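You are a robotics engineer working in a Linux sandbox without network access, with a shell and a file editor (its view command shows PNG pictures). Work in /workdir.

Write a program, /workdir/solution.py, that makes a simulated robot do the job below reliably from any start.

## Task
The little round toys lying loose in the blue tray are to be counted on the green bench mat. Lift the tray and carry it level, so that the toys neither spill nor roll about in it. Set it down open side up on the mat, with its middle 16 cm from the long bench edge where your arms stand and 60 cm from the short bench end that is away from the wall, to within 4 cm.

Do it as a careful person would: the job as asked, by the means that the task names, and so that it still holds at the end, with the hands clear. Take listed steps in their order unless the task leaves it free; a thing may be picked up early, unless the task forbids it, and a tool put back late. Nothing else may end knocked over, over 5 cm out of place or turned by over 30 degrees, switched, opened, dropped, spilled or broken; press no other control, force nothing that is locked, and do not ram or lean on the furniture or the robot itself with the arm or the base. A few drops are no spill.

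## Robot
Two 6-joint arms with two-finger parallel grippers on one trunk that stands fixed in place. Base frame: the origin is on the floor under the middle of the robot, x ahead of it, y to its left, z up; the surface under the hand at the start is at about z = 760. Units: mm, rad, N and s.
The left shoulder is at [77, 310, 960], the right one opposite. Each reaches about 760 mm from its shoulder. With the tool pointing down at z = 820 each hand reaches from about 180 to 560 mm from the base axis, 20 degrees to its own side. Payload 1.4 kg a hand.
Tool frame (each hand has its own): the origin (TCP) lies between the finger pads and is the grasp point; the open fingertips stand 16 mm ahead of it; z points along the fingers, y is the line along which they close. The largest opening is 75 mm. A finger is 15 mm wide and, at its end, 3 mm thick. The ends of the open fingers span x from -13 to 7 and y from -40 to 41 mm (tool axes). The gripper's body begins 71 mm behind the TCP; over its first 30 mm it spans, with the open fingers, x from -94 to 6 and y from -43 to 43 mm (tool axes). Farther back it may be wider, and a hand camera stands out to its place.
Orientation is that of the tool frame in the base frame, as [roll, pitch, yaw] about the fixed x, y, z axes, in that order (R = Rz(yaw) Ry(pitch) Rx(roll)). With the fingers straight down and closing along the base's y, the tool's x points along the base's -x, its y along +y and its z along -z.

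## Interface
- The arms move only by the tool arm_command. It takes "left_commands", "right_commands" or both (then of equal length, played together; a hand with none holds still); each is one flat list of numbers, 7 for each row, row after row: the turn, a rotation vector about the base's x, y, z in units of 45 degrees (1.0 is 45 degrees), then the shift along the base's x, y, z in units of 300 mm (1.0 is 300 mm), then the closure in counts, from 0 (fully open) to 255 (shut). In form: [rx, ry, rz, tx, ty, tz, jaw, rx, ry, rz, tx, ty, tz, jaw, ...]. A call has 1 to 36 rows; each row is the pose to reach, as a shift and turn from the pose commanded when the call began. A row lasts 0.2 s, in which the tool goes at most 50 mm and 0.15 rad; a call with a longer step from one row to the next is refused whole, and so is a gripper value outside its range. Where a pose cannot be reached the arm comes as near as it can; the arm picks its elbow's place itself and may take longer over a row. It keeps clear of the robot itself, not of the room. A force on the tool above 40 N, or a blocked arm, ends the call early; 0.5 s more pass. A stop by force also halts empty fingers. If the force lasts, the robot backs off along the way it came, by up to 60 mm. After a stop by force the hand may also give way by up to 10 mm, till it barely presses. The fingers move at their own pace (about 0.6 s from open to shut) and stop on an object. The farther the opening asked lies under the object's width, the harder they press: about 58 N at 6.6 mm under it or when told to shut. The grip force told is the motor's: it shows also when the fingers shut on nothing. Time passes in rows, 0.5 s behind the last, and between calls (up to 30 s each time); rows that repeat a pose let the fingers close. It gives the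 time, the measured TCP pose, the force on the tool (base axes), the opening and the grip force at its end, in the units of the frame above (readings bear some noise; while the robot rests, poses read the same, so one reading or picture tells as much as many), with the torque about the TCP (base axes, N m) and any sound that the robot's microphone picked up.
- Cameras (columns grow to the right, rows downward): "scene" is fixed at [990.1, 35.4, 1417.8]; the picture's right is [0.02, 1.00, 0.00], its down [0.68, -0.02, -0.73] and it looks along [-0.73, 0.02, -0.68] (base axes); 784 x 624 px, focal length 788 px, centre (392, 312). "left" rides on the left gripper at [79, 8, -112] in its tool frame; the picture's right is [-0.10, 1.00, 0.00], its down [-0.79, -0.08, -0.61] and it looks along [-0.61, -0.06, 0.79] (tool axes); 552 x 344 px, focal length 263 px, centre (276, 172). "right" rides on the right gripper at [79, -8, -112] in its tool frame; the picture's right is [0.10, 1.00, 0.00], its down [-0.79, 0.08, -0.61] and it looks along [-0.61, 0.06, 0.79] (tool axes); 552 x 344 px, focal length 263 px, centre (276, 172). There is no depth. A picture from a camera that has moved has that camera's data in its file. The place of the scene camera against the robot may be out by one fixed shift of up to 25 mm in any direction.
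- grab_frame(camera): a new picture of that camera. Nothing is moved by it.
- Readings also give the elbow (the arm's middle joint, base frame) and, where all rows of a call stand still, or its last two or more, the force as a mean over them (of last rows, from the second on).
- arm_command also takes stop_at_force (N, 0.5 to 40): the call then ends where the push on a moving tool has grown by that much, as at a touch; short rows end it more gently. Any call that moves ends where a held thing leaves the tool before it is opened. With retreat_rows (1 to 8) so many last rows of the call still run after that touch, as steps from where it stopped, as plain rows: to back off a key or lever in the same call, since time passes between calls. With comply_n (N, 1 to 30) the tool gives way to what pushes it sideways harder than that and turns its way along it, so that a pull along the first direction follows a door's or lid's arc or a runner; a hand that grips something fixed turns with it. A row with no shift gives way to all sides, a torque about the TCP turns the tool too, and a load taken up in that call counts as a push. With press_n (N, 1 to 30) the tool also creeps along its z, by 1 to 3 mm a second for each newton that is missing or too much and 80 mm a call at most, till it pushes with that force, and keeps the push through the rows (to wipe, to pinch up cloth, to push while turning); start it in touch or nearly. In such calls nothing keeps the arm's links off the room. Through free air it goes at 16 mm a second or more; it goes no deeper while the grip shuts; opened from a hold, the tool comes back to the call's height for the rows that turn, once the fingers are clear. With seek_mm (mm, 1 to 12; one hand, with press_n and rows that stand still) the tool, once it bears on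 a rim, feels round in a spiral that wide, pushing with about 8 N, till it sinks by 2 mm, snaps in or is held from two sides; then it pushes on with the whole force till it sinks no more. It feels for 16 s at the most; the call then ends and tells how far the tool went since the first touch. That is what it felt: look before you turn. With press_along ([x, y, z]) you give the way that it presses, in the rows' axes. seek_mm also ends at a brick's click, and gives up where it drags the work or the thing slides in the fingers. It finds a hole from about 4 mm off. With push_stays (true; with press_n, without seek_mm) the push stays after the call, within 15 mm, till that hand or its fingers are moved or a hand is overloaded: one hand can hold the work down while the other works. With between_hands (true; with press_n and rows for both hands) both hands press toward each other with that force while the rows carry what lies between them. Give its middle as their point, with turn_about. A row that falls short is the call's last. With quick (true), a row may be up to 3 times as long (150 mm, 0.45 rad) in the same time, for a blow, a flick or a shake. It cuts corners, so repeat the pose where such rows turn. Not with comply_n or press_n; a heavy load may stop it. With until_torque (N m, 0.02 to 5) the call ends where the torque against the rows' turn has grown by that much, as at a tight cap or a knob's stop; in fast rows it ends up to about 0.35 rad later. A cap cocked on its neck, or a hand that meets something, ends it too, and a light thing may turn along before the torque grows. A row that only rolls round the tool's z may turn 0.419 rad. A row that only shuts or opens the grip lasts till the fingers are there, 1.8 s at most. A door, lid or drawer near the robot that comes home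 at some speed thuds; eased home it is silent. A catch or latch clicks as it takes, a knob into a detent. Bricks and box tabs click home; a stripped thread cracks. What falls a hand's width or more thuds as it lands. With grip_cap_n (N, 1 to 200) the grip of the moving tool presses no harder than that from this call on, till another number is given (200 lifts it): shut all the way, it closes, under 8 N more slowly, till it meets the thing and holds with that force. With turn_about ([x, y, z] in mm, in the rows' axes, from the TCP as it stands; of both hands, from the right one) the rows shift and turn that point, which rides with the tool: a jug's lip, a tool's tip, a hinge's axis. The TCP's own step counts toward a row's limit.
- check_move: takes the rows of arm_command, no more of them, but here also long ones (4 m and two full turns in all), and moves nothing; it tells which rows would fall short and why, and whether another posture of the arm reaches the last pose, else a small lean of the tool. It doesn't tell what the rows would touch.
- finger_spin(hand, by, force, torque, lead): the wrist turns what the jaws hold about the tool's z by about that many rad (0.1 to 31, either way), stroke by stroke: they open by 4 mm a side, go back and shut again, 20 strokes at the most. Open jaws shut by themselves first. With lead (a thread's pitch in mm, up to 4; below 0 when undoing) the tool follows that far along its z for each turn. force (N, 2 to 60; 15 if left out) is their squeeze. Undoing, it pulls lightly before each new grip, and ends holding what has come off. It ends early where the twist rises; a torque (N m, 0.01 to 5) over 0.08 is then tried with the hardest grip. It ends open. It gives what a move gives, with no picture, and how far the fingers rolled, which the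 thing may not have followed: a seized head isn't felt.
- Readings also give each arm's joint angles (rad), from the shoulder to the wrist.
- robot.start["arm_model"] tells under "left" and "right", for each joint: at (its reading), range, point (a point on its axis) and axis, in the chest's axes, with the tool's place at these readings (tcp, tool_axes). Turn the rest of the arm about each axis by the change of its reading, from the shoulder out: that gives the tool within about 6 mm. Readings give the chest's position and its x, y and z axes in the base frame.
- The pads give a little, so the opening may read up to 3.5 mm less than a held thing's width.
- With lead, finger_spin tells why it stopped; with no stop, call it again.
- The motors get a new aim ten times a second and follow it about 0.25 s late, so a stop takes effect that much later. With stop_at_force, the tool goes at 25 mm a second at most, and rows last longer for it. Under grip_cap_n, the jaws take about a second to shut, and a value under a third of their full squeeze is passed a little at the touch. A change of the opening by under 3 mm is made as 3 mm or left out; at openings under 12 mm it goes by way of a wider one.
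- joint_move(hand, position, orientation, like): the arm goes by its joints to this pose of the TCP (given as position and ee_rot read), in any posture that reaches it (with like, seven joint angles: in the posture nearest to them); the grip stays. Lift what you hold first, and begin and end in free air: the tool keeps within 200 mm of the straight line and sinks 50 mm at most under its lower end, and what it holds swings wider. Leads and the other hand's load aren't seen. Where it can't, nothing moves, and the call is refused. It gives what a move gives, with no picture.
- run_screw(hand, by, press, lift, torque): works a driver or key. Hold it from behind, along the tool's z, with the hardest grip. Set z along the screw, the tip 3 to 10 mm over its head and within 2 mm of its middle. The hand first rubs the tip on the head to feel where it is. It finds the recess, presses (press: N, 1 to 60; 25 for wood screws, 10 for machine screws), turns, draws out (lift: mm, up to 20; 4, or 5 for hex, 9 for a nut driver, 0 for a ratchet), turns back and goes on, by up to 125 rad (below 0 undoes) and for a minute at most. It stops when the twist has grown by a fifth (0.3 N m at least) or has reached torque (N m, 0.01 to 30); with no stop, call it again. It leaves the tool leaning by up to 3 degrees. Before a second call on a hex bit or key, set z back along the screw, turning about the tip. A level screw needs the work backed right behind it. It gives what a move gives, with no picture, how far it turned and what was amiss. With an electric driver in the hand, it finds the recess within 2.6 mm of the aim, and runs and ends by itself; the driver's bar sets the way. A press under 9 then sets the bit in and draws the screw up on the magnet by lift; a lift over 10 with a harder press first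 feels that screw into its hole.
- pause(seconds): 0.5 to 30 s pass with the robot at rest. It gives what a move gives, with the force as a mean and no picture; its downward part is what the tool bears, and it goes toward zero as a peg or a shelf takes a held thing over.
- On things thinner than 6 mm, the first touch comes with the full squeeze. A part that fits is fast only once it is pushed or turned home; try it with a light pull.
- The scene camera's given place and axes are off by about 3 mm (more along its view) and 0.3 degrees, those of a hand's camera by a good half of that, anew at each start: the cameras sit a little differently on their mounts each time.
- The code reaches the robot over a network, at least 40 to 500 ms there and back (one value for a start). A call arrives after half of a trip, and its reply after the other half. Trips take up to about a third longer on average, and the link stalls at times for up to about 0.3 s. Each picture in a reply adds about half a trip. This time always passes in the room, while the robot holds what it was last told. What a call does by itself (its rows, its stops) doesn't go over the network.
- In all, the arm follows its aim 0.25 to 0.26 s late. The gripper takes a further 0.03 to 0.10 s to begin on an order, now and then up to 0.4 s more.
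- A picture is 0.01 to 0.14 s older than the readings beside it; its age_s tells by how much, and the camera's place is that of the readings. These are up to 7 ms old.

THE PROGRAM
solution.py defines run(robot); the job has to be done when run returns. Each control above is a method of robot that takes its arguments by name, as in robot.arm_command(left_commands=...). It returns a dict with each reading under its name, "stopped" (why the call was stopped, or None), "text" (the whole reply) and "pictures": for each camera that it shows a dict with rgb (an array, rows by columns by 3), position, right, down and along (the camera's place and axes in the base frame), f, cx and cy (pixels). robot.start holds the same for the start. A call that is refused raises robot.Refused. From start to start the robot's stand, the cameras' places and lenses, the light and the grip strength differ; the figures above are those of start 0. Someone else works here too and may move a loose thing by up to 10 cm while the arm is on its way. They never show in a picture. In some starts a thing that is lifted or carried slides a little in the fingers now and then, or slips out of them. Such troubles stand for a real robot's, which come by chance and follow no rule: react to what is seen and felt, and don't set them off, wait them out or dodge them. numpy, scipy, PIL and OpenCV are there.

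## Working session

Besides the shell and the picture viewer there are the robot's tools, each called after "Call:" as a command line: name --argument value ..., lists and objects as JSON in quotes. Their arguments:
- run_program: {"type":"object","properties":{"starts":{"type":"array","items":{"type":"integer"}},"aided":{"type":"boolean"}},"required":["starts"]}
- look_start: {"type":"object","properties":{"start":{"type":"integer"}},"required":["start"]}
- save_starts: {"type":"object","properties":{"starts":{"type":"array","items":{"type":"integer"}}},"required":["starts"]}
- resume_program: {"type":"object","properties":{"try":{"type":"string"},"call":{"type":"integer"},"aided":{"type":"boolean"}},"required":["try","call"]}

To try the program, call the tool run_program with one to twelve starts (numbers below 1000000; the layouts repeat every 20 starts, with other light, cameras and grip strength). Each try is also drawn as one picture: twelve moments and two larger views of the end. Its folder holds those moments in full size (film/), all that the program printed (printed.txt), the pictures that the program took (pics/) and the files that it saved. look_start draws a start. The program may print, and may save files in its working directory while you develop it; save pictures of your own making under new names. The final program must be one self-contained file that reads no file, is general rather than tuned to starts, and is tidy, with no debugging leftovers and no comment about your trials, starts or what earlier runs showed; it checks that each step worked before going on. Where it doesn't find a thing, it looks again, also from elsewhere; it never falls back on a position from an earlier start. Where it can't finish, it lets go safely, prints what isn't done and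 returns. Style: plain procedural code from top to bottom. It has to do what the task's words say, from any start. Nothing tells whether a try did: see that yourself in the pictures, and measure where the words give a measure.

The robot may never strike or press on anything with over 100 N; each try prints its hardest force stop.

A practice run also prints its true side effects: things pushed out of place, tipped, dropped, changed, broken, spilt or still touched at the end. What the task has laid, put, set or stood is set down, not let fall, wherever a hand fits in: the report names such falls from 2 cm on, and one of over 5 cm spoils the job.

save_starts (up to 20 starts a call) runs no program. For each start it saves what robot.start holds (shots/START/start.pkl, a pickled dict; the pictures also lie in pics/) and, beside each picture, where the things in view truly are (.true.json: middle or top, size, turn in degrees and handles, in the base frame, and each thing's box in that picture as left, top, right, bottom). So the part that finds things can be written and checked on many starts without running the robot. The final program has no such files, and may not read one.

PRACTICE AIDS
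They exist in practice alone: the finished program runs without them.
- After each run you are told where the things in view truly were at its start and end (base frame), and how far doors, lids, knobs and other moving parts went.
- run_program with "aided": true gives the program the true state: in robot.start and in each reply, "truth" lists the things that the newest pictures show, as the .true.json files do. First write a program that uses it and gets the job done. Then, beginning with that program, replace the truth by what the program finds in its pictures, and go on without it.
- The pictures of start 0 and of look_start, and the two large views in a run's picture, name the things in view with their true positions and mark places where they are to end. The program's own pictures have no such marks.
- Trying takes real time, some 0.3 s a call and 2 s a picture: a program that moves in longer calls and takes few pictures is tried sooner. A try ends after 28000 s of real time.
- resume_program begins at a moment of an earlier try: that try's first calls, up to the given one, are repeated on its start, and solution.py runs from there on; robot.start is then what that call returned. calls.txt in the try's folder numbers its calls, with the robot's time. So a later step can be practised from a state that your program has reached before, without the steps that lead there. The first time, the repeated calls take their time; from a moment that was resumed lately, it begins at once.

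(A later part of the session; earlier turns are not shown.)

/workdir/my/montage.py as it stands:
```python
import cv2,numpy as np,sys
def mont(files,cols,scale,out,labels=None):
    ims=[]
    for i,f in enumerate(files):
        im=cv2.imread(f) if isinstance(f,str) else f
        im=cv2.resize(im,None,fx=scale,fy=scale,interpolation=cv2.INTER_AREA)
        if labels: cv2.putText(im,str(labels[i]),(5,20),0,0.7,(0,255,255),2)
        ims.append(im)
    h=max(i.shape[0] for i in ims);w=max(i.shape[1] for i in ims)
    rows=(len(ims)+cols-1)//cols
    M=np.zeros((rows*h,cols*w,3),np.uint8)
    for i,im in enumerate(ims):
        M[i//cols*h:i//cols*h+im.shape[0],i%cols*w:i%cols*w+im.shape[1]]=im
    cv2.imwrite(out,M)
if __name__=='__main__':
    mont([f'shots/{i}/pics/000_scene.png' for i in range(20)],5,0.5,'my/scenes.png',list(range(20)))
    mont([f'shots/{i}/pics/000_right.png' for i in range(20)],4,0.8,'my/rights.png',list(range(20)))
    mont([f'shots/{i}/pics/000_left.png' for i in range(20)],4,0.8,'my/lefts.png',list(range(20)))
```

```bash
cd /workdir && wc -l my/core.py my/dbg.py && cat my/core.py
```

```text
  923 my/core.py
   52 my/dbg.py
  975 total
"""Carry the blue tray, level, to its place on the green bench mat.

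The hands truly lie some degrees off their readings, so both are first
calibrated on the tray's outline and the bench's edges; the same fit gives the
place. The left hand then pinches a wall of the tray and carries it in short
legs, looking after each how the tray sits in the fingers.

Units are mm and rad. A pose is a 4x4 matrix in the base frame. An offset is
six numbers: a rotation vector, then a shift.
"""
import cv2
import numpy as np
from scipy.ndimage import map_coordinates
from scipy.optimize import least_squares
from scipy.spatial.transform import Rotation

DEG = np.pi / 180

# The job.
FROM_EDGE, FROM_END = 160.0, 600.0
GOOD_ENOUGH = 30.0                      # of the 40 allowed; the rest is for errors
BENCH_Z = 760.0
LIFT = 38.0
ATTEMPTS = 8

# The tray: length, width, corner radius and height of its rim and of its foot.
RIM, FOOT = (240.0, 169.6, 13.7, 49.6), (235.4, 166.7, 11.0, 5.3)
WALL = 4.0
TOY_HEIGHT = 17.0                       # of a toy's middle over the tray's underside

# The grip.
OPEN, NARROW = 75.0, 22.0
GRIP_HEIGHT = 29.0                      # of the TCP over the tray's underside
FINGERTIP = 16.0

# The robot.
JOINTS = [0, 1, 3, 4, 5, 6]
FRICTION = np.array([0.2, 0.85, 0.75, 0.4, 0.45, 0.4]) * DEG    # lag of a moving joint
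PLATE = np.array([[-90.0, -430.0, 790.0], [160.0, 430.0, 850.0]])   # the arms' mount
HAND_SPHERES = np.array([[79, 8, -112, 35], [0, 0, 0, 25], [0, 45, -85, 25],
                         [0, -45, -85, 25], [-85, 45, -85, 25], [-85, -45, -85, 25]])
GRIPPER_IN_PICTURE = np.array([[45, 344], [50, 258], [103, 203], [196, 119], [215, 119],
                               [218, 241], [334, 241], [334, 119], [356, 119], [449, 203],
                               [502, 258], [507, 344]])
# Where the hand cameras look from, and their roll about the line of sight.
STATIONS = {"left": [((300, 160, 1100), 0), ((330, 420, 1060), 0), ((260, 330, 1100), 45)],
            "right": [((220, -300, 1100), -35), ((220, -170, 1100), 0), ((240, -230, 1120), 40)]}
WATCH_STATION = (190, -390, 1090)

# The fitted vector: twelve errors for each camera (six of the joints, six of the
# hand or mount), the bench (heading and offset of its edge, offset of its end,
# height), then x, y and heading for each spot where the tray has been seen.
ERRORS = {"left": slice(0, 12), "right": slice(12, 24), "scene": slice(24, 36)}
BENCH = slice(36, 40)
HAND_SPREAD = [2.5 * DEG] * 6 + [0.3 * DEG] * 3 + [3.5] * 3
SCENE_SPREAD = [1.0] * 6 + [0.3 * DEG] * 3 + [13.0] * 3
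PICTURE_SPREAD = np.array([0.15 * DEG] * 3 + [1.3] * 3)

# The map of bare mat.
CELL = 4.0
MAP_X, MAP_Y = np.arange(0.0, 1000.0, CELL), np.arange(-600.0, 600.0, CELL)


class CannotFinish(Exception):
    """The job cannot be brought to its end."""


# ---------------------------------------------------------------- geometry

def turn(vector):
    return cv2.Rodrigues(np.array(vector, float))[0]


def pose(rotation, position):
    result = np.eye(4)
    result[:3, :3], result[:3, 3] = rotation, position
    return result


def inverse(frame):
    return pose(frame[:3, :3].T, -frame[:3, :3].T @ frame[:3, 3])


def transform(frame, points):
    return points @ frame[:3, :3].T + frame[:3, 3]


def nudge(frame, by):
    return pose(turn(by[:3]) @ frame[:3, :3], frame[:3, 3] + by[3:])


def offset(start, end):
    """The offset that nudges start onto end."""
    rotation = Rotation.from_matrix(end[:3, :3] @ start[:3, :3].T)
    return np.r_[rotation.as_rotvec(), end[:3, 3] - start[:3, 3]]


def raised(frame, height):
    return nudge(frame, [0, 0, 0, 0, 0, height])


def level_pose(x, y, heading, z):
    return pose(turn([0, 0, heading]), [x, y, z])


def heading_of(vector):
    return np.arctan2(vector[1], vector[0])


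def direction(heading):
    return np.array([np.cos(heading), np.sin(heading), 0.0])


def wrapped(angle, period=2 * np.pi):
    return (angle + period / 2) % period - period / 2


def tilt_of(frame):
    return np.arccos(min(1.0, frame[2, 2]))


def fingers_down(heading, lean):
    """Tool axes with the fingers leaning from straight down toward a heading."""
    return turn([0, 0, heading]) @ turn([0, -lean, 0]) @ np.diag([-1.0, 1.0, -1.0])


def rounded_rectangle(length, width, radius, height):
    angles = (np.arange(4)[:, None] * np.pi / 2 + np.linspace(0, np.pi / 2, 5)).ravel()
    signs = np.repeat([[1, 1], [-1, 1], [-1, -1], [1, -1]], 5, axis=0)
    points = signs * [length / 2 - radius, width / 2 - radius]
    points = points + radius * np.c_[np.cos(angles), np.sin(angles)]
    return np.c_[points, np.full(20, height)]


def rectangle_grid(length, width, step, height):
    x, y = np.meshgrid(np.linspace(-length / 2, length / 2, int(length / step) + 1),
                       np.linspace(-width / 2, width / 2, int(width / step) + 1))
    return np.stack([x, y, np.full_like(x, height)], axis=-1)


def plate_distance(points):
    return np.linalg.norm(points - np.clip(points, *PLATE), axis=-1)


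TRAY_SHAPE = np.vstack([rounded_rectangle(*RIM), rounded_rectangle(*FOOT)])
TRAY_AREA = np.vstack([rounded_rectangle(*RIM),
                       rectangle_grid(RIM[0], RIM[1] - 28, 14, 0).reshape(-1, 3),
                       rectangle_grid(RIM[0] - 28, RIM[1], 14, 0).reshape(-1, 3)])


# ---------------------------------------------------------------- the arms

def picture_pose(picture):
    axes = np.c_[picture["right"], picture["down"], picture["along"]]
    return pose(Rotation.from_matrix(axes).as_matrix(), picture["position"])


def read_pose(reply, hand):
    rotation = Rotation.from_euler("xyz", reply[hand + "_ee_rot"])
    return pose(rotation.as_matrix(), reply[hand + "_position"])


def read_joints(reply, hand):
    return np.array(reply[hand + "_joint angles"])[JOINTS]


def new_arm(start, hand):
    model = start["arm_model"][hand]
    axes = np.array(model["axis"])[JOINTS]
    tool_axes = Rotation.from_matrix(np.array(model["tool_axes"]).T).as_matrix()
    arm = {"chest": pose(np.array(start["chest axes"]).T, start["chest position"]),
           "axes": axes / np.linalg.norm(axes, axis=1, keepdims=True),
           "points": np.array(model["point"])[JOINTS],
           "at": np.array(model["at"])[JOINTS],
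           "limits": np.array(model["range"])[JOINTS].T,
           "tool": pose(tool_axes, model["tcp"]),
           "camera": inverse(read_pose(start, hand)) @ picture_pose(start["pictures"][hand]),
           "opening": OPEN}
    take_over(arm, start, hand)
    return arm


def take_over(arm, reply, hand):
    """Go on from where the arm stands, whatever it was last told."""
    arm.update(aim=read_joints(reply, hand), command=read_pose(reply, hand),
               slack=np.zeros(6), trim=np.zeros(6))


def kinematics(arm, joints):
    """The tool's pose as read, and how each of the twelve errors would nudge it."""
    frame, axes, points = arm["chest"], [], []
    for axis, point, angle in zip(arm["axes"], arm["points"], joints - arm["at"]):
        axes.append(frame[:3, :3] @ axis)
        points.append(transform(frame, point))
        rotation = turn(axis * angle)
        frame = frame @ pose(rotation, point - rotation @ point)
    frame = frame @ arm["tool"]
    by_joints = np.c_[np.array(axes), np.cross(axes, frame[:3, 3] - np.array(points))].T
    return frame, np.c_[by_joints, np.kron(np.eye(2), frame[:3, :3])]


def true_tool(state, hand, joints=None):
    """Where the tool truly is at these joint angles, by default the latest read."""
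    if joints is None:
        joints = read_joints(state["reply"], hand)
    frame, effect = kinematics(state[hand], joints)
    return nudge(frame, effect @ state["fit"][ERRORS[hand]])


def solve_joints(state, hand, target, joints=None):
    """Joint angles that bring the tool nearest to a true pose, and by how much they miss."""
    arm = state[hand]
    joints = arm["aim"] if joints is None else joints
    weights = np.array([200.0] * 3 + [1.0] * 3)
    for _ in range(40):
        frame, effect = kinematics(arm, joints)
        miss = weights * offset(nudge(frame, effect @ state["fit"][ERRORS[hand]]), target)
        jacobian = weights[:, None] * effect[:, :6]
        step = np.linalg.solve(jacobian.T @ jacobian + 100 * np.eye(6), jacobian.T @ miss)
        moved = np.clip(joints + step * min(1.0, 0.3 / (np.abs(step).max() + 1e-9)),
                        arm["limits"][0] + 0.03, arm["limits"][1] - 0.03)
        change, joints = np.abs(moved - joints).max(), moved
        if change < 2e-4:
            break
    return joints, np.linalg.norm(miss)


def drive(robot, state, hand, path):
    """Take the joints along a path, leading each by its friction. False if it was stopped."""
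    arm = state[hand]
    commands = [arm["command"]]
    for joints in [*path, path[-1]]:
        arm["slack"] = np.clip(arm["slack"] + (joints - arm["aim"]) / (0.15 * DEG), -1, 1)
        arm["aim"] = joints
        led = np.clip(joints + FRICTION * arm["slack"] + arm["trim"],
                      arm["limits"][0] + 0.01, arm["limits"][1] - 0.01)
        last = commands[-1]
        step = offset(last, kinematics(arm, led)[0])
        parts = 1 + int(max(np.linalg.norm(step[:3]) / 0.14, np.linalg.norm(step[3:]) / 48))
        commands += [nudge(last, step * (k + 1) / parts) for k in range(parts)]
    closure = round(255 * (1 - arm["opening"] / OPEN))
    units = [np.pi / 4] * 3 + [300.0] * 3
    for first in range(1, len(commands), 36):
        batch = commands[first:first + 36]
        rows = [[*(offset(arm["command"], command) / units), closure] for command in batch]
        reply = robot.arm_command(**{hand + "_commands": np.ravel(rows).tolist()})
        state["reply"], arm["command"] = reply, batch[-1]
        if reply["stopped"] or "out of reach" in reply["text"]:
            take_over(arm, reply, hand)
            return False
    return True


def eased(rows):
    t = np.arange(1, rows + 1) / rows
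    return t * t * (3 - 2 * t)


def swing(robot, state, hand, target):
    """Go through free air by the joints, as near to a pose as the arm can."""
    arm = state[hand]
    start, end = arm["aim"], solve_joints(state, hand, target)[0]
    rows = 3 + int(np.abs(end - start).max() / 0.09)
    return drive(robot, state, hand, [start + t * (end - start) for t in eased(rows)])


def glide(robot, state, target, speed=45.0, learn=True):
    """Take the left tool straight to a pose; with learn, make up from now on for its sag."""
    arm = state["left"]
    start = true_tool(state, "left", arm["aim"])
    way = offset(start, target)
    length = max(np.linalg.norm(way[3:]), 300 * np.linalg.norm(way[:3]))
    path = [arm["aim"]]
    for t in eased(2 + int(length / (0.2 * speed))):
        path.append(solve_joints(state, "left", nudge(start, t * way), path[-1])[0])
    arrived = drive(robot, state, "left", path[1:])
    if arrived and learn:
        short = arm["aim"] - read_joints(state["reply"], "left")
        arm["trim"] = np.clip(arm["trim"] + 0.7 * short, -3 * DEG, 3 * DEG)
    return arrived


def set_fingers(robot, state, opening):
    """Open or shut the left hand where it stands and give the gap that it reaches."""
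    arm = state["left"]
    arm["opening"] = opening
    for _ in range(3):
        drive(robot, state, "left", [arm["aim"]] * 3)
        if abs(state["reply"]["left_finger_gap"] - opening) < WALL + 3:
            break
    return state["reply"]["left_finger_gap"]


def aim_camera(robot, state, hand, station, target, roll=0.0):
    """Look from a station so that the target shows above the fingers in the picture."""
    sight = np.array(target, float) - station
    sight /= np.linalg.norm(sight)
    axes = turn(sight * roll * DEG) @ fingers_down(heading_of(sight), np.arccos(-sight[2]) - 19 * DEG)
    swing(robot, state, hand, pose(axes, station - axes @ state[hand]["camera"][:3, 3]))


# ---------------------------------------------------------------- pictures

def take_view(robot, state, camera):
    """A new picture, sorted by colour, with the camera's place as it is read."""
    picture = robot.grab_frame(camera=camera)["pictures"][camera]
    view = {"camera": camera, "eye": picture_pose(picture), "focal": picture["f"],
            "centre": np.array([picture["cx"], picture["cy"]]) - 0.5,
            "rgb": cv2.GaussianBlur(picture["rgb"].astype(np.float32), (0, 0), 0.8)}
    view["clear"] = np.ones(picture["rgb"].shape[:2], np.uint8)
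    if camera == "scene":
        view["pivot"], view["effect"] = view["eye"], np.c_[np.zeros((6, 6)), np.eye(6)]
    else:
        arm = state[camera]
        view["pivot"] = view["eye"] @ inverse(arm["camera"])
        view["effect"] = kinematics(arm, read_joints(state["reply"], camera))[1]
        hidden = GRIPPER_IN_PICTURE if arm["opening"] == OPEN else cv2.convexHull(GRIPPER_IN_PICTURE)
        cv2.fillPoly(view["clear"], [hidden.astype(np.int32)], 0)

    red, green, blue = np.moveaxis(np.log(view["rgb"] + 8), -1, 0)
    hue, strongest = blue - green, np.maximum(green, blue)
    greenish = (strongest - red > 0.4) & (np.abs(hue) < 0.13)
    if greenish.sum() > 500:
        hue = hue - np.median(hue[greenish])
    coloured = (strongest - red > 0.28) & (strongest > np.log(42))
    for name, mask in (("mat", np.abs(hue) < 0.14), ("blue", hue >= 0.14)):
        view[name] = cv2.morphologyEx((mask & coloured).astype(np.uint8), cv2.MORPH_OPEN, np.ones((3, 3)))
    view["tint"] = hue - (green - red)
    return view


def nudged_eye(view, error):
    return nudge(view["pivot"], error) @ inverse(view["pivot"]) @ view["eye"]


def true_eye(state, view):
    return nudged_eye(view, view["effect"] @ state["fit"][ERRORS[view["camera"]]])


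def rays_of(view, pixels):
    rays = np.c_[(pixels - view["centre"]) / view["focal"], np.ones(len(pixels))]
    return rays / np.linalg.norm(rays, axis=1, keepdims=True)


def pixels_of(view, eye, points):
    local = transform(inverse(eye), points)
    return view["centre"] + view["focal"] * local[..., :2] / np.maximum(local[..., 2:], 1e-3)


def spots_of(eye, rays, height):
    """Where rays meet a level plane; those that miss it end far away."""
    ways = rays @ eye[:3, :3].T
    return eye[:3, 3] + ways * (eye[2, 3] - height) / np.maximum(-ways[:, 2:], 1e-3)


def sample(image, pixels, order=0):
    return map_coordinates(image, [pixels[..., 1], pixels[..., 0]], order=order)


def border_of(mask, contrast):
    """Points along the outer borders of a mask, to a part of a pixel, with outward normals."""
    points, normals = [np.zeros((0, 2))], [np.zeros((0, 2))]
    for contour in cv2.findContours(mask, cv2.RETR_EXTERNAL, cv2.CHAIN_APPROX_NONE)[0]:
        if len(contour) > 60:
            contour = contour[:, 0].astype(float)
            along = np.roll(contour, -4, axis=0) - np.roll(contour, 4, axis=0)
            along /= np.linalg.norm(along, axis=1, keepdims=True) + 1e-9
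< truncated lines 372-616 >
...] = False
    return view


# ---------------------------------------------------------------- looking round

def find_tray(robot, state):
    """See where the tray stands now, searching the bench with the hands if need be."""
    if look(robot, state, "scene")["shows_tray"]:
        return
    targets = [(560, 150), (420, -150), (650, 350), (650, -100), (330, 0)]
    if tray_pose(state) is not None:
        targets.insert(0, tray_pose(state)[:2, 3])
    for target in targets:
        for hand in ("left", "right"):
            aim_camera(robot, state, hand, STATIONS[hand][0][0], [*target, BENCH_Z])
            if look(robot, state, hand)["shows_tray"]:
                return
    raise CannotFinish("the tray was not found")


def calibrate(robot, state):
    """Look at the tray and the long edge from several sides with each hand."""
    for hand in ("right", "left"):
        stations = STATIONS[hand] + [(np.add(place, [30, 0, -40]), 20 - roll) for place, roll in STATIONS[hand]]
        for station, roll in stations:
            aim_camera(robot, state, hand, station, raised(tray_pose(state), 25)[:3, 3], roll)
            look(robot, state, hand)
            if times_seen(state, "tray", hand) >= 3 and times_seen(state, "edge", hand) >= 2:
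                break
        if times_seen(state, "tray", hand) < 2 or not times_seen(state, "edge", hand):
            raise CannotFinish(f"the {hand} hand's camera did not see the tray and the bench's edge")


def find_end(robot, state):
    """Look for the bench's free end with the right hand, which keeps close to its own foot."""
    along = state["fit"][BENCH][0] + np.pi / 2
    between = pose(fingers_down(-40 * DEG, 10 * DEG), [210, -380, 1010])
    swing(robot, state, "right", between)
    for place, off, lean in (((100, -460, 1000), 10, 8), ((50, -475, 935), -5, 5), ((40, -470, 1000), -15, 5),
                             ((60, -470, 1010), 0, 22), ((60, -470, 1010), 20, 35)):
        swing(robot, state, "right", pose(fingers_down(along + off * DEG, lean * DEG), place))
        look(robot, state, "right")
        if times_seen(state, "end") >= 3:
            break
    swing(robot, state, "right", between)
    if times_seen(state, "end") < 2:
        raise CannotFinish("the free end of the bench was not found")


def map_room(robot, state):
    """Look over the place and note for each cell of the bench how far the bare mat reaches."""
    goal = goal_point(state)
    away = direction(heading_of(goal - WATCH_STATION))
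    for along in (-85, 75):
        aim_camera(robot, state, "right", WATCH_STATION, goal + along * away)
        look(robot, state, "right")
    cells = np.stack([*np.meshgrid(MAP_X, MAP_Y, indexing="ij"), np.full((len(MAP_X), len(MAP_Y)), goal[2])], axis=-1)
    bare = np.zeros(cells.shape[:2], bool)
    for age, view in zip(range(len(state["views"]), 0, -1), state["views"]):
        if view["camera"] != "scene":
            pixels = pixels_of(view, true_eye(state, view), cells)
            bare |= sample(view["mat"] & view["clear"], pixels) > 0
            if age <= 2:
                other = view["clear"] & (cv2.dilate(view["blue"], np.ones((7, 7))) == 0) & (view["mat"] == 0)
                bare &= sample(other, pixels) == 0
    under_tray = np.abs(transform(inverse(tray_pose(state)), cells)[..., :2]) < np.array(RIM[:2]) / 2 + 8
    bare |= under_tray.all(axis=-1)
    specks = cv2.connectedComponentsWithStats((~bare).astype(np.uint8))
    bare |= specks[2][specks[1], 4] < 6
    bare &= plate_distance(cells + [0, 0, RIM[3]]) > 0
    state["room"] = CELL * (cv2.distanceTransform(bare.astype(np.uint8), cv2.DIST_L2, 5) - 0.5)


def room_at(state, points):
    """Distance from these points to the nearest thing on the mat, or to its border."""
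    return sample(state["room"], (points[..., 1::-1] - [MAP_Y[0], MAP_X[0]]) / CELL, order=1)


# ---------------------------------------------------------------- planning

def free_places(state):
    """For each heading, the best pose of the tray near the goal, as (cost, pose)."""
    goal, tray = goal_point(state), tray_pose(state)
    shifts = rectangle_grid(48, 48, 4, 0).reshape(-1, 3)
    shifts = shifts[np.linalg.norm(shifts, axis=1) <= 24]
    places = []
    for change in np.arange(-120, 121, 4) * DEG:
        place = level_pose(*goal[:2], heading_of(tray[:, 0]) + change, goal[2])
        room = room_at(state, transform(place, TRAY_AREA) + shifts[:, None]).min(axis=1)
        costs = (shifts ** 2).sum(1) / 10 ** 2 + (np.maximum(0, 22 - room) / 6) ** 2 + (change / (35 * DEG)) ** 2
        best = np.where(room > 3, costs, np.inf).argmin()
        if room[best] > 3:
            places.append((costs[best], nudge(place, np.r_[0, 0, 0, shifts[best]])))
    return sorted(places, key=lambda place: place[0])


def possible_grips(state, toys):
    """Pinches of a wall that keep off the toys, as (cost, the tool's pose in the tray's frame)."""
    tray, grips = tray_pose(state), []
    for side in range(4):
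        inward, along = direction(side * np.pi / 2), direction((side + 1) * np.pi / 2)
        middle = -inward * (RIM[side % 2] - WALL) / 2 + [0, 0, GRIP_HEIGHT]
        for way in (1, -1):
            for lean in (-10, 0, 10, 20, 30):
                axes = fingers_down(heading_of(way * along), lean * DEG)
                options = []
                for slide in (0, -10, 10, -20, 20, -35, 35):
                    point = middle + slide * along
                    apart = (toys - point - axes @ [-3, 0, FINGERTIP / 2]) @ np.c_[inward, along]
                    gaps = np.linalg.norm(np.maximum(0, np.abs(apart) - [NARROW / 2 + 4, 12]), axis=1)
                    gap = gaps.min(initial=100)
                    outside = room_at(state, transform(tray, point - 25 * inward)[None])[0]
                    cost = (slide / 20) ** 2 + (max(0, 6 - gap) / 2) ** 2 + 4 * (outside < 5)
                    options.append((cost + (lean / 25) ** 2 + 3 * (side % 2 == 0), pose(axes, point)))
                grips.append(min(options, key=lambda option: option[0]))
    return grips


def reach_cost(state, tool, joints=None):
    """How awkward a pose is for the left arm (inf if it won't do), and the joints that reach it."""
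    joints, miss = solve_joints(state, "left", tool, joints)
    limits = state["left"]["limits"]
    margins = np.minimum(joints - limits[0] - [0, 0, 0.2, 0, 0, 0], limits[1] - joints)
    spheres = plate_distance(transform(tool, HAND_SPHERES[:, :3])) - HAND_SPHERES[:, 3]
    if miss > 1 or margins.min() < 0.07 or spheres.min() < 0:
        return np.inf, joints
    return (np.maximum(0, 0.25 - margins) ** 2).sum() / 0.12 ** 2, joints


def choose_place(state, grip, places):
    """The best of these places to which the arm can take the tray in this grip, as (cost, pose)."""
    tray = tray_pose(state)
    pick_cost, joints = reach_cost(state, tray @ grip, state["left"]["at"])
    pick_cost = max(pick_cost, reach_cost(state, raised(tray @ grip, LIFT + 10), joints)[0])
    best = (np.inf, None)
    for cost, place in places:
        if pick_cost + cost >= best[0]:
            break
        worst, reached = 0.0, joints
        for share, height in ((0.5, LIFT), (1, LIFT), (1, 0)):
            if worst < np.inf:
                on_way = raised(nudge(tray, share * offset(tray, place)), height)
                awkward, reached = reach_cost(state, on_way @ grip, reached)
                worst = max(worst, awkward)
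        best = min(best, (pick_cost + cost + worst, place), key=lambda option: option[0])
    return best


def plan_carry(state, toys):
    """Choose a grip and a place: at the goal if one grip will do, else part of the way there."""
    tray, places = tray_pose(state), free_places(state)
    if not places:
        raise CannotFinish("there is no room for the tray at its place")
    stages = [(0.0, nudge(tray, share * offset(tray, places[0][1]))) for share in (0.7, 0.5, 0.3)]
    stages = [stage for stage in stages if room_at(state, transform(stage[1], TRAY_AREA)).min() > 3]
    for options in (places, stages):
        best = (np.inf, None, None)
        for grip_cost, grip in sorted(possible_grips(state, toys), key=lambda grip: grip[0]):
            if grip_cost < best[0]:
                cost, place = choose_place(state, grip, options)
                best = min(best, (grip_cost + cost, grip, place), key=lambda option: option[0])
        if best[0] < np.inf:
            return best[1:]
    raise CannotFinish("the left hand cannot reach a wall of the tray")


# ---------------------------------------------------------------- the job

def follow_tray(robot, state):
    """Look at the tray with the left hand. False if it is not seen or has been moved."""
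    before = tray_pose(state)
    if not look(robot, state, "left", afresh=True)["shows_tray"]:
        return False
    state["fit"][-1] = heading_of(before[:, 0]) + wrapped(state["fit"][-1] - heading_of(before[:, 0]), np.pi)
    change = offset(before, tray_pose(state))
    return np.linalg.norm(change[3:]) < 12 and abs(change[2]) < 4 * DEG


def tray_in_hand(robot, state, expected, spread):
    """The tray in the left tool's frame as the hand's camera sees it, or None."""
    view = take_view(robot, state, "left")
    rays = tray_rays(view, true_eye(state, view))
    if len(rays) < 40:
        return None
    tool = inverse(state["left"]["camera"])
    tray, _, explained = fit_outline(view, rays, tool @ expected, tool, spread)
    return inverse(tool) @ tray if explained.mean() > 0.6 else None


def take_hold(robot, state, grip):
    """Pinch the tray's wall. Gives the tray in the tool's frame, or None if that did not work."""
    arm = state["left"]
    backward = np.r_[0, 0, 0, -80 * direction(heading_of(-(tray_pose(state) @ grip)[:, 0]))]
    swing(robot, state, "left", nudge(raised(tray_pose(state) @ grip, 110), backward))
    if not follow_tray(robot, state):
        return None
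    glide(robot, state, raised(tray_pose(state) @ grip, 62), speed=90)
    if not follow_tray(robot, state):
        return None
    arm["opening"] = NARROW
    glide(robot, state, raised(tray_pose(state) @ grip, 45))
    if not follow_tray(robot, state):
        return None
    for height in (45, 20, 0):
        target = raised(tray_pose(state) @ grip, height)
        for _ in range(3):
            if not glide(robot, state, target, speed=30):
                return None
            miss = (inverse(target) @ true_tool(state, "left"))[:3, 3]
            if abs(miss[1]) < 2 and np.linalg.norm(miss) < 4:
                break
        if np.linalg.norm(miss) > 8:
            return None
    spread = [0.5 * DEG, 0.5 * DEG, 3 * DEG, 10, 10, 3]
    seen = tray_in_hand(robot, state, inverse(true_tool(state, "left")) @ tray_pose(state), spread)
    if seen is None or np.linalg.norm((seen @ grip)[:3, 3]) > 12:
        return None
    if not WALL / 2 < set_fingers(robot, state, 0.0) < WALL + 3:
        return None
    return tray_in_hand(robot, state, seen, spread)


def still_held(state):
    return state["reply"]["left_finger_gap"] > WALL / 2


def carry(robot, state, held, place):
    """Lift the tray, carry it level and set it down, early if the grip gets poor."""
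    slip_spread = [0.3 * DEG, 6 * DEG, 0.3 * DEG, 8, 0.5, 8]
    tray = true_tool(state, "left") @ held
    start = level_pose(*tray[:2, 3], heading_of(tray[:, 0]), place[2, 3])
    way = offset(start, place)
    legs = 1 + int(max(np.linalg.norm(way[3:]) / 50, abs(way[2]) / (10 * DEG)))
    route = [(start, 4), (start, 18)] + [(nudge(start, way * k / legs), LIFT) for k in range(legs + 1)]
    for spot, height in route:
        arrived = glide(robot, state, raised(spot, height) @ inverse(held))
        if not still_held(state):
            print("The tray slipped out of the fingers.")
            return
        seen = tray_in_hand(robot, state, held, slip_spread)
        held = held if seen is None else seen
        bite = RIM[3] - inverse(held)[2, 3]
        if not arrived or (bite < 6 and room_at(state, transform(spot, TRAY_AREA)).min() > 3):
            print("The carry is broken off for a new grip.")
            break
    for height in (20, 7):
        glide(robot, state, raised(spot, height) @ inverse(held), speed=30)
        seen = tray_in_hand(robot, state, held, slip_spread) if still_held(state) else None
        held = held if seen is None else seen
    for depth in (4, 9, 14):
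        glide(robot, state, raised(spot, -depth) @ inverse(held), speed=15, learn=False)
        if not still_held(state) or (true_tool(state, "left") @ held)[2, 3] < spot[2, 3] + 1.5:
            break


def let_go(robot, state):
    """Open the left hand a little and draw it straight up, clear of the tray."""
    arm = state["left"]
    if arm["opening"] < NARROW:
        set_fingers(robot, state, NARROW)
    arm["trim"] = np.zeros(6)
    tool = true_tool(state, "left")
    if tool[2, 3] < BENCH_Z + 120:
        glide(robot, state, raised(tool, BENCH_Z + 130 - tool[2, 3]), speed=60, learn=False)
    set_fingers(robot, state, OPEN)


def look_at_tray(robot, state):
    """Draw the left hand back to where it sees the tray; gives the toys in it."""
    for attempt in range(3):
        tray = tray_pose(state)
        station = tray[:3, 3] + [0, 0, 310] - 240 * direction(heading_of(tray[:3, 3] - [0, 380, 0]))
        aim_camera(robot, state, "left", station, raised(tray, 25)[:3, 3], 20 * attempt)
        view = look(robot, state, "left")
        if view["shows_tray"]:
            return sight_toys(state, view, tray_pose(state))
        find_tray(robot, state)
    raise CannotFinish("the left hand's camera did not see the tray")


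def place_tray(robot, state):
    find_tray(robot, state)
    calibrate(robot, state)
    find_end(robot, state)
    for attempt in range(ATTEMPTS + 1):
        toys = look_at_tray(robot, state)
        miss = np.linalg.norm((tray_pose(state)[:3, 3] - goal_point(state))[:2])
        if miss < GOOD_ENOUGH:
            print(f"Done: the tray stands {miss:.0f} mm from its place and the hands are clear.")
            return
        if attempt == ATTEMPTS:
            raise CannotFinish(f"the tray is still {miss:.0f} mm from its place")
        map_room(robot, state)
        grip, place = plan_carry(state, toys)
        held = take_hold(robot, state, grip)
        if held is not None:
            carry(robot, state, held, place)
            left_at = true_tool(state, "left") @ held
            state["fit"] = np.r_[state["fit"], left_at[:2, 3], heading_of(left_at[:, 0])]
        let_go(robot, state)


def run(robot):
    state = {hand: new_arm(robot.start, hand) for hand in ("left", "right")}
    state.update(reply=robot.start, views=[], sights=[], cost=0.0,
                 fit=np.r_[np.zeros(BENCH.stop - 1), BENCH_Z])
    try:
        place_tray(robot, state)
    except (CannotFinish, robot.Refused) as reason:
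        let_go(robot, state)
        print(f"Not done: the tray has not been set down at its place, because {reason}.")
```

```bash
cd /workdir && cat my/dbg.py && cat my/mv.py && ls runs
```

```text
# ---- development wrapper
import pickle as _pk, time as _tm, traceback as _tb
_run=run
def run(robot):
    np.set_printoptions(precision=1,suppress=True,linewidth=200)
    LOG=[('start',None,robot.start)];OUT=open('dbg.txt','w');G=globals()
    def P(*a): print(*a,file=OUT,flush=True)
    def tr(r):
        return ' '.join(f"{'T' if 'tray' in t['name'] else 'b'}{t['centre']}"+(f"y{t['yaw']} tilt{t['tilt']} {t['foot_top_z']}" if 'tray' in t['name'] else '') for t in r.get('truth') or [] if 'tray' in t['name'] or 'toy' in t['name']).replace('.0','')
    class R:
        start=robot.start;Refused=robot.Refused
        def arm_command(s,**k):
            r=robot.arm_command(**k);LOG.append(('arm',k,dict(r)))
            ex=[l for l in r['text'].split('\n') if not l.startswith(('left_','right_','chest','time','left joints','right joints'))]
            if ex or r['stopped']: P('  !!',r['time'],r['stopped'],ex)
            return r
        def grab_frame(s,**k):
            r=robot.grab_frame(**k);LOG.append(('grab',k,dict(r)));return r
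        def __getattr__(s,n): return getattr(robot,n)
    def wrap(name,after):
        f=G[name]
        def g(*a,**k):
            t=_tm.process_time();r=f(*a,**k);after(r,_tm.process_time()-t,*a,**k);return r
        G[name]=g
    def fp(T): return None if T is None else np.r_[T[:3,3],np.degrees([heading_of(T[:,0]),tilt_of(T)])]
    last=[0,0]
    def a_look(v,t,robot,s,cam,afresh=False):
        new=len(s['sights'])>last[1];x=s['sights'][-1] if new else {}
        P(len(LOG)-1,'look',cam,[k for k in('tray','edge','end') if k in x],x.get('spot'),'dcost %.1f'%(s['cost']-last[0]),'tray',fp(tray_pose(s)),'goal',goal_point(s),'h%.1f'%np.degrees(s['fit'][36]),'cpu%.1f'%t,tr(LOG[-1][2]));last[:]=s['cost'],len(s['sights'])
    wrap('look',a_look)
    def a_glide(ok,t,robot,s,target,**k):
        e=offset(target,true_tool(s,'left'))
        P(len(LOG)-1,'glide t%.1f'%s['reply']['time'],ok,target[:3,3],'err',np.degrees(e[:3]),e[3:],'trim',np.degrees(s['left']['trim']),'gap',s['reply']['left_finger_gap'],'F',s['reply']['left_force'])
    wrap('glide',a_glide)
    def a_hand(r,t,robot,s,exp,sp):
        e=None if r is None else offset(np.eye(4),r@inverse(exp))
        P(len(LOG)-1,'  inhand',None if r is None else (np.degrees(e[:3]),e[3:],fp(true_tool(s,'left')@r)),tr(LOG[-1][2]))
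    wrap('tray_in_hand',a_hand)
    def a_plan(r,t,s,toys):
        g=tray_pose(s)@r[0]
        P('plan cpu%.1f'%t,'grip',r[0][:3,3],'head %.0f lean %.0f'%(np.degrees(heading_of(-g[:,0])),np.degrees(np.arcsin(-g[2,0]))),'place',fp(r[1]),'shift',r[1][:3,3]-goal_point(s),'room %.0f'%room_at(s,transform(r[1],TRAY_AREA)).min(),'toycells',len(toys))
        im=cv2.applyColorMap((s['room']*4).clip(0,255).astype(np.uint8),cv2.COLORMAP_VIRIDIS);im[s['room']<=0]=0
        for T,c in((r[1],(0,0,255)),(tray_pose(s),(255,255,255))):
            for p in transform(T,TRAY_AREA[:20]): im[int(p[0]/CELL),int((p[1]+600)/CELL)]=c
        for p in transform(tray_pose(s),toys): im[int(p[0]/CELL),int((p[1]+600)/CELL)]=(255,0,255)
        cv2.imwrite('room%d.png'%len(LOG),cv2.resize(im[::-1,::-1],None,fx=3,fy=3,interpolation=0))
    wrap('plan_carry',a_plan)
    try: _run(R())
    except Exception: P(_tb.format_exc());raise
    finally: _pk.dump(LOG,open('log.pkl','wb'))
import sys,glob;sys.path.insert(0,'/workdir/my')
from montage import mont
run,pat=sys.argv[1],sys.argv[2];cols=int(sys.argv[3]) if len(sys.argv)>3 else 3;sc=float(sys.argv[4]) if len(sys.argv)>4 else 1
F=sorted(glob.glob(f'/workdir/runs/{run}*/pics/*{pat}.png'))
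if len(sys.argv)>5: F=eval('F['+sys.argv[5]+']')
mont(F,cols,sc,'/workdir/my/v.png',[f.split('/')[-1][:-4] for f in F])
002_start1
003_start1
004_start1
005_start1
006_start0
006_start1
006_start2
006_start3
006_start4
```

```bash
cd /workdir && sed -n 368,620p my/core.py
```

```text
            points.append(contour[::2])
            normals.append(np.c_[-along[:, 1], along[:, 0]][::2])
    points, normals = np.vstack(points), np.vstack(normals)
    inside = np.all((points > 5) & (points < np.array(mask.shape[::-1]) - 6), axis=1)
    points, normals = points[inside], normals[inside]
    steps = np.arange(-3.5, 4.6, 0.5)
    profile = sample(contrast, points[:, None] + normals[:, None] * steps[:, None], order=1)
    inner, outer = profile[:, :3].mean(1, keepdims=True), profile[:, -3:].mean(1, keepdims=True)
    covered = np.clip((profile - outer) / (inner - outer + 1e-6), 0, 1).sum(1, keepdims=True)
    return points + normals * (steps[0] + 0.5 * covered - 0.25), normals


def tray_rays(view, eye):
    """Rays to the points where the largest blue thing on the mat borders on it."""
    points, normals = border_of(view["blue"], view["rgb"][..., 2] - view["rgb"][..., 1])
    _, labels, stats, centres = cv2.connectedComponentsWithStats(view["blue"])
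    spots = spots_of(eye, rays_of(view, centres), BENCH_Z + RIM[3] / 2)
    parts = sample(labels, points - 3 * normals)
    keep = (parts > 0) & (stats[parts, 4] > 150) & (np.linalg.norm(spots[parts, :2], axis=1) < 1100)
    keep &= (sample(view["mat"], points + 4 * normals) > 0) & (sample(view["mat"], points + 6 * normals) > 0)
    if keep.any():
        main = np.bincount(parts[keep]).argmax()
        keep &= np.linalg.norm(spots[parts] - spots[main], axis=1) < RIM[0]
    return rays_of(view, points[keep])


def outline_misfit(view, rays, tray):
    """How many pixels the rays pass outside the tray, given in the camera's frame."""
    corners = transform(tray, TRAY_SHAPE)
    upright = corners @ tray[:3, :3]
    hull = cv2.convexHull((upright[:, :2] / -upright[:, 2:]).astype(np.float32), returnPoints=False)
    corners = corners[hull[:, 0]]
    normals = np.cross(corners, np.roll(corners, -1, axis=0))
    normals /= np.linalg.norm(normals, axis=1, keepdims=True) + 1e-9
    normals *= -np.sign(normals @ corners.mean(0))[:, None]
    return view["focal"] * (rays @ normals.T).max(1)


def fit_outline(view, rays, guess, pivot, spread):
    """Move a guess of the tray about a pivot till it fits the rays; all in the camera's frame.

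    Gives the tray, the cost of the fit and the mask of the rays that it explains.
    """
    spread, from_pivot = np.array(spread), inverse(pivot) @ guess

    def tray_at(x):
        return pivot @ nudge(np.eye(4), x * spread) @ from_pivot

    def residuals(x, scale):
        misfit = outline_misfit(view, rays, tray_at(x)) / scale
        return np.r_[np.sign(misfit) * np.sqrt(np.log1p(misfit ** 2)), x * min(1.0, 1.5 / scale)]

    x = np.zeros(6)
    for scale in (10.0, 2.5, 0.7):
        result = least_squares(residuals, x, args=(scale,), max_nfev=25, ftol=1e-4)
        x = result.x
    return tray_at(x), result.cost, np.abs(outline_misfit(view, rays, tray_at(x))) < 1.5


def sight_tray(state, view):
    """The standing tray in the camera's frame with the weights of that sight, or None."""
    eye = true_eye(state, view)
    rays = tray_rays(view, eye)
    if len(rays) < 50:
        return None
    spots = spots_of(eye, rays, BENCH_Z + RIM[3] * 0.7)
    (x, y), _, angle = cv2.minAreaRect(spots[:, :2].astype(np.float32))
    guesses = [level_pose(x, y, (angle + extra) * DEG, BENCH_Z) for extra in (0, 90)]
    if tray_pose(state) is not None:
        guesses.append(tray_pose(state))
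    spread = [3 * DEG, 3 * DEG, 30 * DEG, 80, 80, 15]
    fits = [fit_outline(view, rays, guess, guess, spread) for guess in inverse(eye) @ np.array(guesses)]
    tray, _, explained = min(fits, key=lambda fit: fit[1])
    if explained.mean() < 0.7:
        return None
    rays = rays[explained]
    steps = np.diag([1e-4] * 3 + [1e-2] * 3)
    slopes = np.array([(outline_misfit(view, rays, nudge(tray, step))
                        - outline_misfit(view, rays, tray)) / step.sum() for step in steps]).T
    # Neighbouring points share their errors: together they count as 25, each good to 0.35 px.
    weights = np.linalg.qr(slopes, mode="r") * np.sqrt(25 / len(rays)) / 0.35
    return {"tray": tray, "weights": weights}


def sight_edges(state, view):
    """Straight borders with no mat beyond them, longest first: outward heading, offset, end rays."""
    eye = true_eye(state, view)
    points, normals = border_of(view["mat"], view["rgb"][..., 1] - view["rgb"][..., 0])
    rays = rays_of(view, points)
    keep = (sample(view["clear"], points) > 0) & (sample(view["blue"], points + 4 * normals) == 0)
    keep &= np.linalg.norm(spots_of(eye, rays, BENCH_Z) - eye[:3, 3], axis=1) < 1400
    for height in np.linspace(*PLATE[:, 2], 4):
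        keep &= plate_distance(spots_of(eye, rays, height)) > 35
    rays = rays[keep]
    mat = rays_of(view, np.argwhere((view["mat"] & view["clear"])[::4, ::4])[:, ::-1] * 4.0)
    mat = mat[np.linalg.norm(spots_of(eye, mat, BENCH_Z) - eye[:3, 3], axis=1) < 1400]
    chance, edges = np.random.default_rng(0), []
    while len(rays) >= 25 and len(mat) >= 100 and len(edges) < 3:
        planes = np.cross(*rays[chance.integers(len(rays), size=(2, 1500))])
        planes = planes[np.linalg.norm(planes, axis=1) > 0.03]
        planes /= np.linalg.norm(planes, axis=1, keepdims=True)
        near = np.abs(planes @ rays.T) * view["focal"] < 0.8
        if not len(planes) or near.sum(1).max() < 25:
            break
        line = rays[near[near.sum(1).argmax()]]
        _, along, plane = np.linalg.svd(line, full_matrices=False)[2]
        plane = plane * -np.sign(plane @ mat.mean(0))
        rays = rays[np.abs(rays @ plane) * view["focal"] > 2.5]
        if np.mean(mat @ plane * view["focal"] > 4) < 0.02:
            ends = line[np.argsort(line @ along)[[len(line) // 8, -len(line) // 8]]]
            ends = ends - np.outer(ends @ plane, plane)
            heading = heading_of(eye[:3, :3] @ plane)
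            edges.append((heading, spots_of(eye, ends, BENCH_Z)[0] @ direction(heading), ends))
    return edges


def sight_toys(state, view, tray):
    """Points in the tray's frame that toys cover."""
    grid = rectangle_grid(RIM[0] - 14, RIM[1] - 14, 3, TOY_HEIGHT)
    pixels = pixels_of(view, true_eye(state, view), transform(tray, grid))
    tint, blue = sample(view["tint"], pixels), sample(view["blue"], pixels) > 0
    if not blue.any():
        return np.zeros((0, 3))
    other = (np.abs(tint - np.median(tint[blue])) > 0.3) & (blue | (sample(view["mat"], pixels) > 0))
    return grid[cv2.morphologyEx(other.astype(np.uint8), cv2.MORPH_OPEN, np.ones((4, 4))) > 0]


# ---------------------------------------------------------------- the fit

def tray_pose(state):
    """Where the tray was last seen standing."""
    if len(state["fit"]) == BENCH.stop:
        return None
    return level_pose(*state["fit"][-3:], state["fit"][BENCH][3])


def goal_point(state):
    heading, edge, end, top = state["fit"][BENCH]
    return ((edge - FROM_EDGE) * direction(heading)
            + (end - FROM_END) * direction(heading + np.pi / 2) + [0, 0, top])


def sight_misfit(sight, values):
    """Weighted misfit of one picture for a camera error, a bench and a spot of the tray."""
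    eye = nudged_eye(sight, values[:6])
    heading, edge, end, top = values[6:10]
    # The readings of a fingertip's position are good to some millimetres.
    parts = [values[3:6] / (100.0 if sight["camera"] == "scene" else 12.0)]
    if "tray" in sight:
        tray = inverse(eye) @ level_pose(*values[10:], top)
        if tray[:3, 0] @ sight["tray"][:3, 0] < 0:
            tray = tray @ level_pose(0, 0, np.pi, 0)
        parts.append(sight["weights"] @ offset(sight["tray"], tray))
    for name, outward, reach in (("edge", heading, edge), ("end", heading + np.pi / 2, end)):
        if name in sight:
            plane = np.cross(reach * direction(outward) + [0, 0, top] - eye[:3, 3],
                             direction(outward + np.pi / 2))
            plane = plane @ eye[:3, :3] / np.linalg.norm(plane)
            parts.append(sight[name] @ plane * sight["focal"] / 0.3)
    return np.concatenate(parts)


def adjust(sights, fit):
    """Fit camera errors, bench and tray spots to all sights. Gives the fit and its chi-square."""
    expected = np.r_[np.zeros(BENCH.start), fit[BENCH][:3], BENCH_Z, fit[BENCH.stop:]]
    spread = np.r_[HAND_SPREAD, HAND_SPREAD, SCENE_SPREAD, 1.0, 1e3, 1e3, 2.0,
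                   np.full(len(fit) - BENCH.stop, 1e3)]
    steps = np.diag([1e-5] * 3 + [1e-2] * 3 + [1e-5, 1e-2, 1e-2, 1e-2, 1e-2, 1e-2, 1e-5])
    for _ in range(6):
        normal, gradient = np.diag(spread ** -2.0), (fit - expected) / spread ** 2
        cost = gradient @ (fit - expected)
        for sight in sights:
            pick = np.zeros((13, len(fit)))
            pick[:6, ERRORS[sight["camera"]]] = sight["effect"]
            pick[6:10, BENCH] = np.eye(4)
            if "tray" in sight:
                pick[10:, sight["spot"]:sight["spot"] + 3] = np.eye(3)
            values = pick @ fit
            misfit = sight_misfit(sight, values)
            slopes = np.array([(sight_misfit(sight, values + step) - misfit) / step.sum()
                               for step in steps]).T
            jitter = slopes[:, :6] * PICTURE_SPREAD
            weight = np.linalg.inv(np.eye(len(misfit)) + jitter @ jitter.T)
            slopes = slopes @ pick
            normal = normal + slopes.T @ weight @ slopes
            gradient = gradient + slopes.T @ weight @ misfit
            cost += misfit @ weight @ misfit
        step = np.linalg.solve(normal, gradient)
        fit = fit - step
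        if step @ gradient < 0.5:
            break
    return fit, cost


def times_seen(state, name, camera=None):
    return sum(name in sight and camera in (None, sight["camera"]) for sight in state["sights"])


def name_edges(state, edges):
    """Pick the long edge, which faces the robot, and the free end, which lies to its right."""
    named = {}
    for heading, reach, rays in reversed(edges):
        off = wrapped(heading - state["fit"][BENCH][0])
        if not times_seen(state, "edge"):
            if reach < 0:
                named["edge"] = (heading, reach, rays)
        elif abs(off) < 12 * DEG and reach < 60:
            named["edge"] = (heading, reach, rays)
        elif abs(off - np.pi / 2) < 12 * DEG and reach > 0:
            named["end"] = (heading, reach, rays)
    return named


def look(robot, state, camera, afresh=False):
    """Take a picture and add to the fit as much of it as agrees with the others.

    A tray that does not agree with its last spot has been moved and gets a new
    one; with afresh it always does. The view tells whether it shows the tray.
    """
    view = take_view(robot, state, camera)
    state["views"].append(view)
    tray, edges = sight_tray(state, view), name_edges(state, sight_edges(state, view))
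    spots = [None]
    if tray:
        spots = ["new", None] if afresh or tray_pose(state) is None else ["last", "new", None]
    readings = [(spot, edges) for spot in spots if spot] + [(spot, {}) for spot in spots if spot and edges]
    for spot, lines in readings + [(None, edges)] * bool(edges):
        fit = state["fit"].copy()
        sight = {key: view[key] for key in ("camera", "eye", "pivot", "effect", "focal")}
        if spot == "new":
            seen = true_eye(state, view) @ tray["tray"]
            fit = np.r_[fit, seen[:2, 3], heading_of(seen[:, 0])]
        if spot:
            sight.update(tray, spot=len(fit) - 3)
        sight.update({name: line[2] for name, line in lines.items()})
        if "edge" in lines and not times_seen(state, "edge"):
            fit[BENCH][:2] = lines["edge"][:2]
        if "end" in lines and not times_seen(state, "end"):
            fit[BENCH][2] = lines["end"][1]
        fit, cost = adjust(state["sights"] + [sight], fit)
        if cost < state["cost"] + 45:
            state.update(fit=fit, cost=cost, sights=state["sights"] + [sight])
            view["shows_tray"] = spot is not None
            return view
    view["shows_tray"] = False
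    return view


# ---------------------------------------------------------------- looking round

def find_tray(robot, state):
    """See where the tray stands now, searching the bench with the hands if need be."""
    if look(robot, state, "scene")["shows_tray"]:
```

Call:
run_program --starts '[0]' --aided true

```text
start 0: the program ran to its end; ended at 178 s after 99 calls; force stops 0; side effects: none; picture: runs/007_start0/film.png
truly, at the start (base frame, mm): parts tray middle [636.0, 99.0, 785.0], turned -45.0 degrees; bench top [594.0, -311.0, 760.0], turned -135.0 degrees; light pen plug middle [344.0, -343.0, 767.0], turned -45.0 degrees; light pen middle [305.0, -439.0, 767.0], turned -135.0 degrees; television mains cord middle [400.0, -501.0, 791.0]; television plug middle [675.0, -214.0, 857.0], turned -123.0 degrees; phono plug middle [489.0, -460.0, 765.0], turned 74.0 degrees; power meter middle [695.0, -183.0, 809.0], turned -123.0 degrees
truly, at the end (base frame, mm): parts tray middle [362.0, -164.0, 785.0], turned -50.0 degrees; bench top [594.0, -311.0, 760.0], turned -135.0 degrees; toy blob middle [352.0, -120.0, 777.0], turned -140.0 degrees; toy blob middle [373.0, -207.0, 777.0], turned -140.0 degrees; light pen plug middle [344.0, -343.0, 767.0], turned -45.0 degrees; light pen middle [305.0, -439.0, 767.0], turned -135.0 degrees; television mains cord middle [400.0, -501.0, 791.0]; light pen cord middle [171.0, -535.0, 763.0]; phono plug middle [489.0, -460.0, 765.0], turned 74.0 degrees; console reset button middle [579.0, -473.0, 831.0], slid to -0.0 (shut 0.0, open 3.0); television plug middle [675.0, -214.0, 857.0], turned -123.0 degrees; console power switch middle [611.0, -473.0, 832.0], slid to 12.0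 (shut 0.0, open 12.0); black lead middle [477.0, -571.0, 762.0]
truly, parts that move: meter reset key slides from 0 (shut) to 1 (open) mm: -0 at the start, -0 to -0 on the way, -0 at the end; meter mode key slides from 0 (shut) to 1 (open) mm: -0 at the start, -0 to -0 on the way, -0 at the end; television remote seven key slides from 0 (shut) to 1 (open) mm: -0 at the start, -0 to -0 on the way, -0 at the end; television remote four key slides from 0 (shut) to 1 (open) mm: -0 at the start, -0 to -0 on the way, -0 at the end; television remote one key slides from 0 (shut) to 1 (open) mm: -0 at the start, -0 to -0 on the way, -0 at the end; television remote aspect key slides from 0 (shut) to 1 (open) mm: -0 at the start, -0 to -0 on the way, -0 at the end; television remote left key slides from 0 (shut) to 1 (open) mm: -0 at the start, -0 to -0 on the way, -0 at the end; television remote quieter key slides from 0 (shut) to 1 (open) mm: -0 at the start, -0 to -0 on the way, -0 at the end
Done: the tray stands 1 mm from its place and the hands are clear.
```

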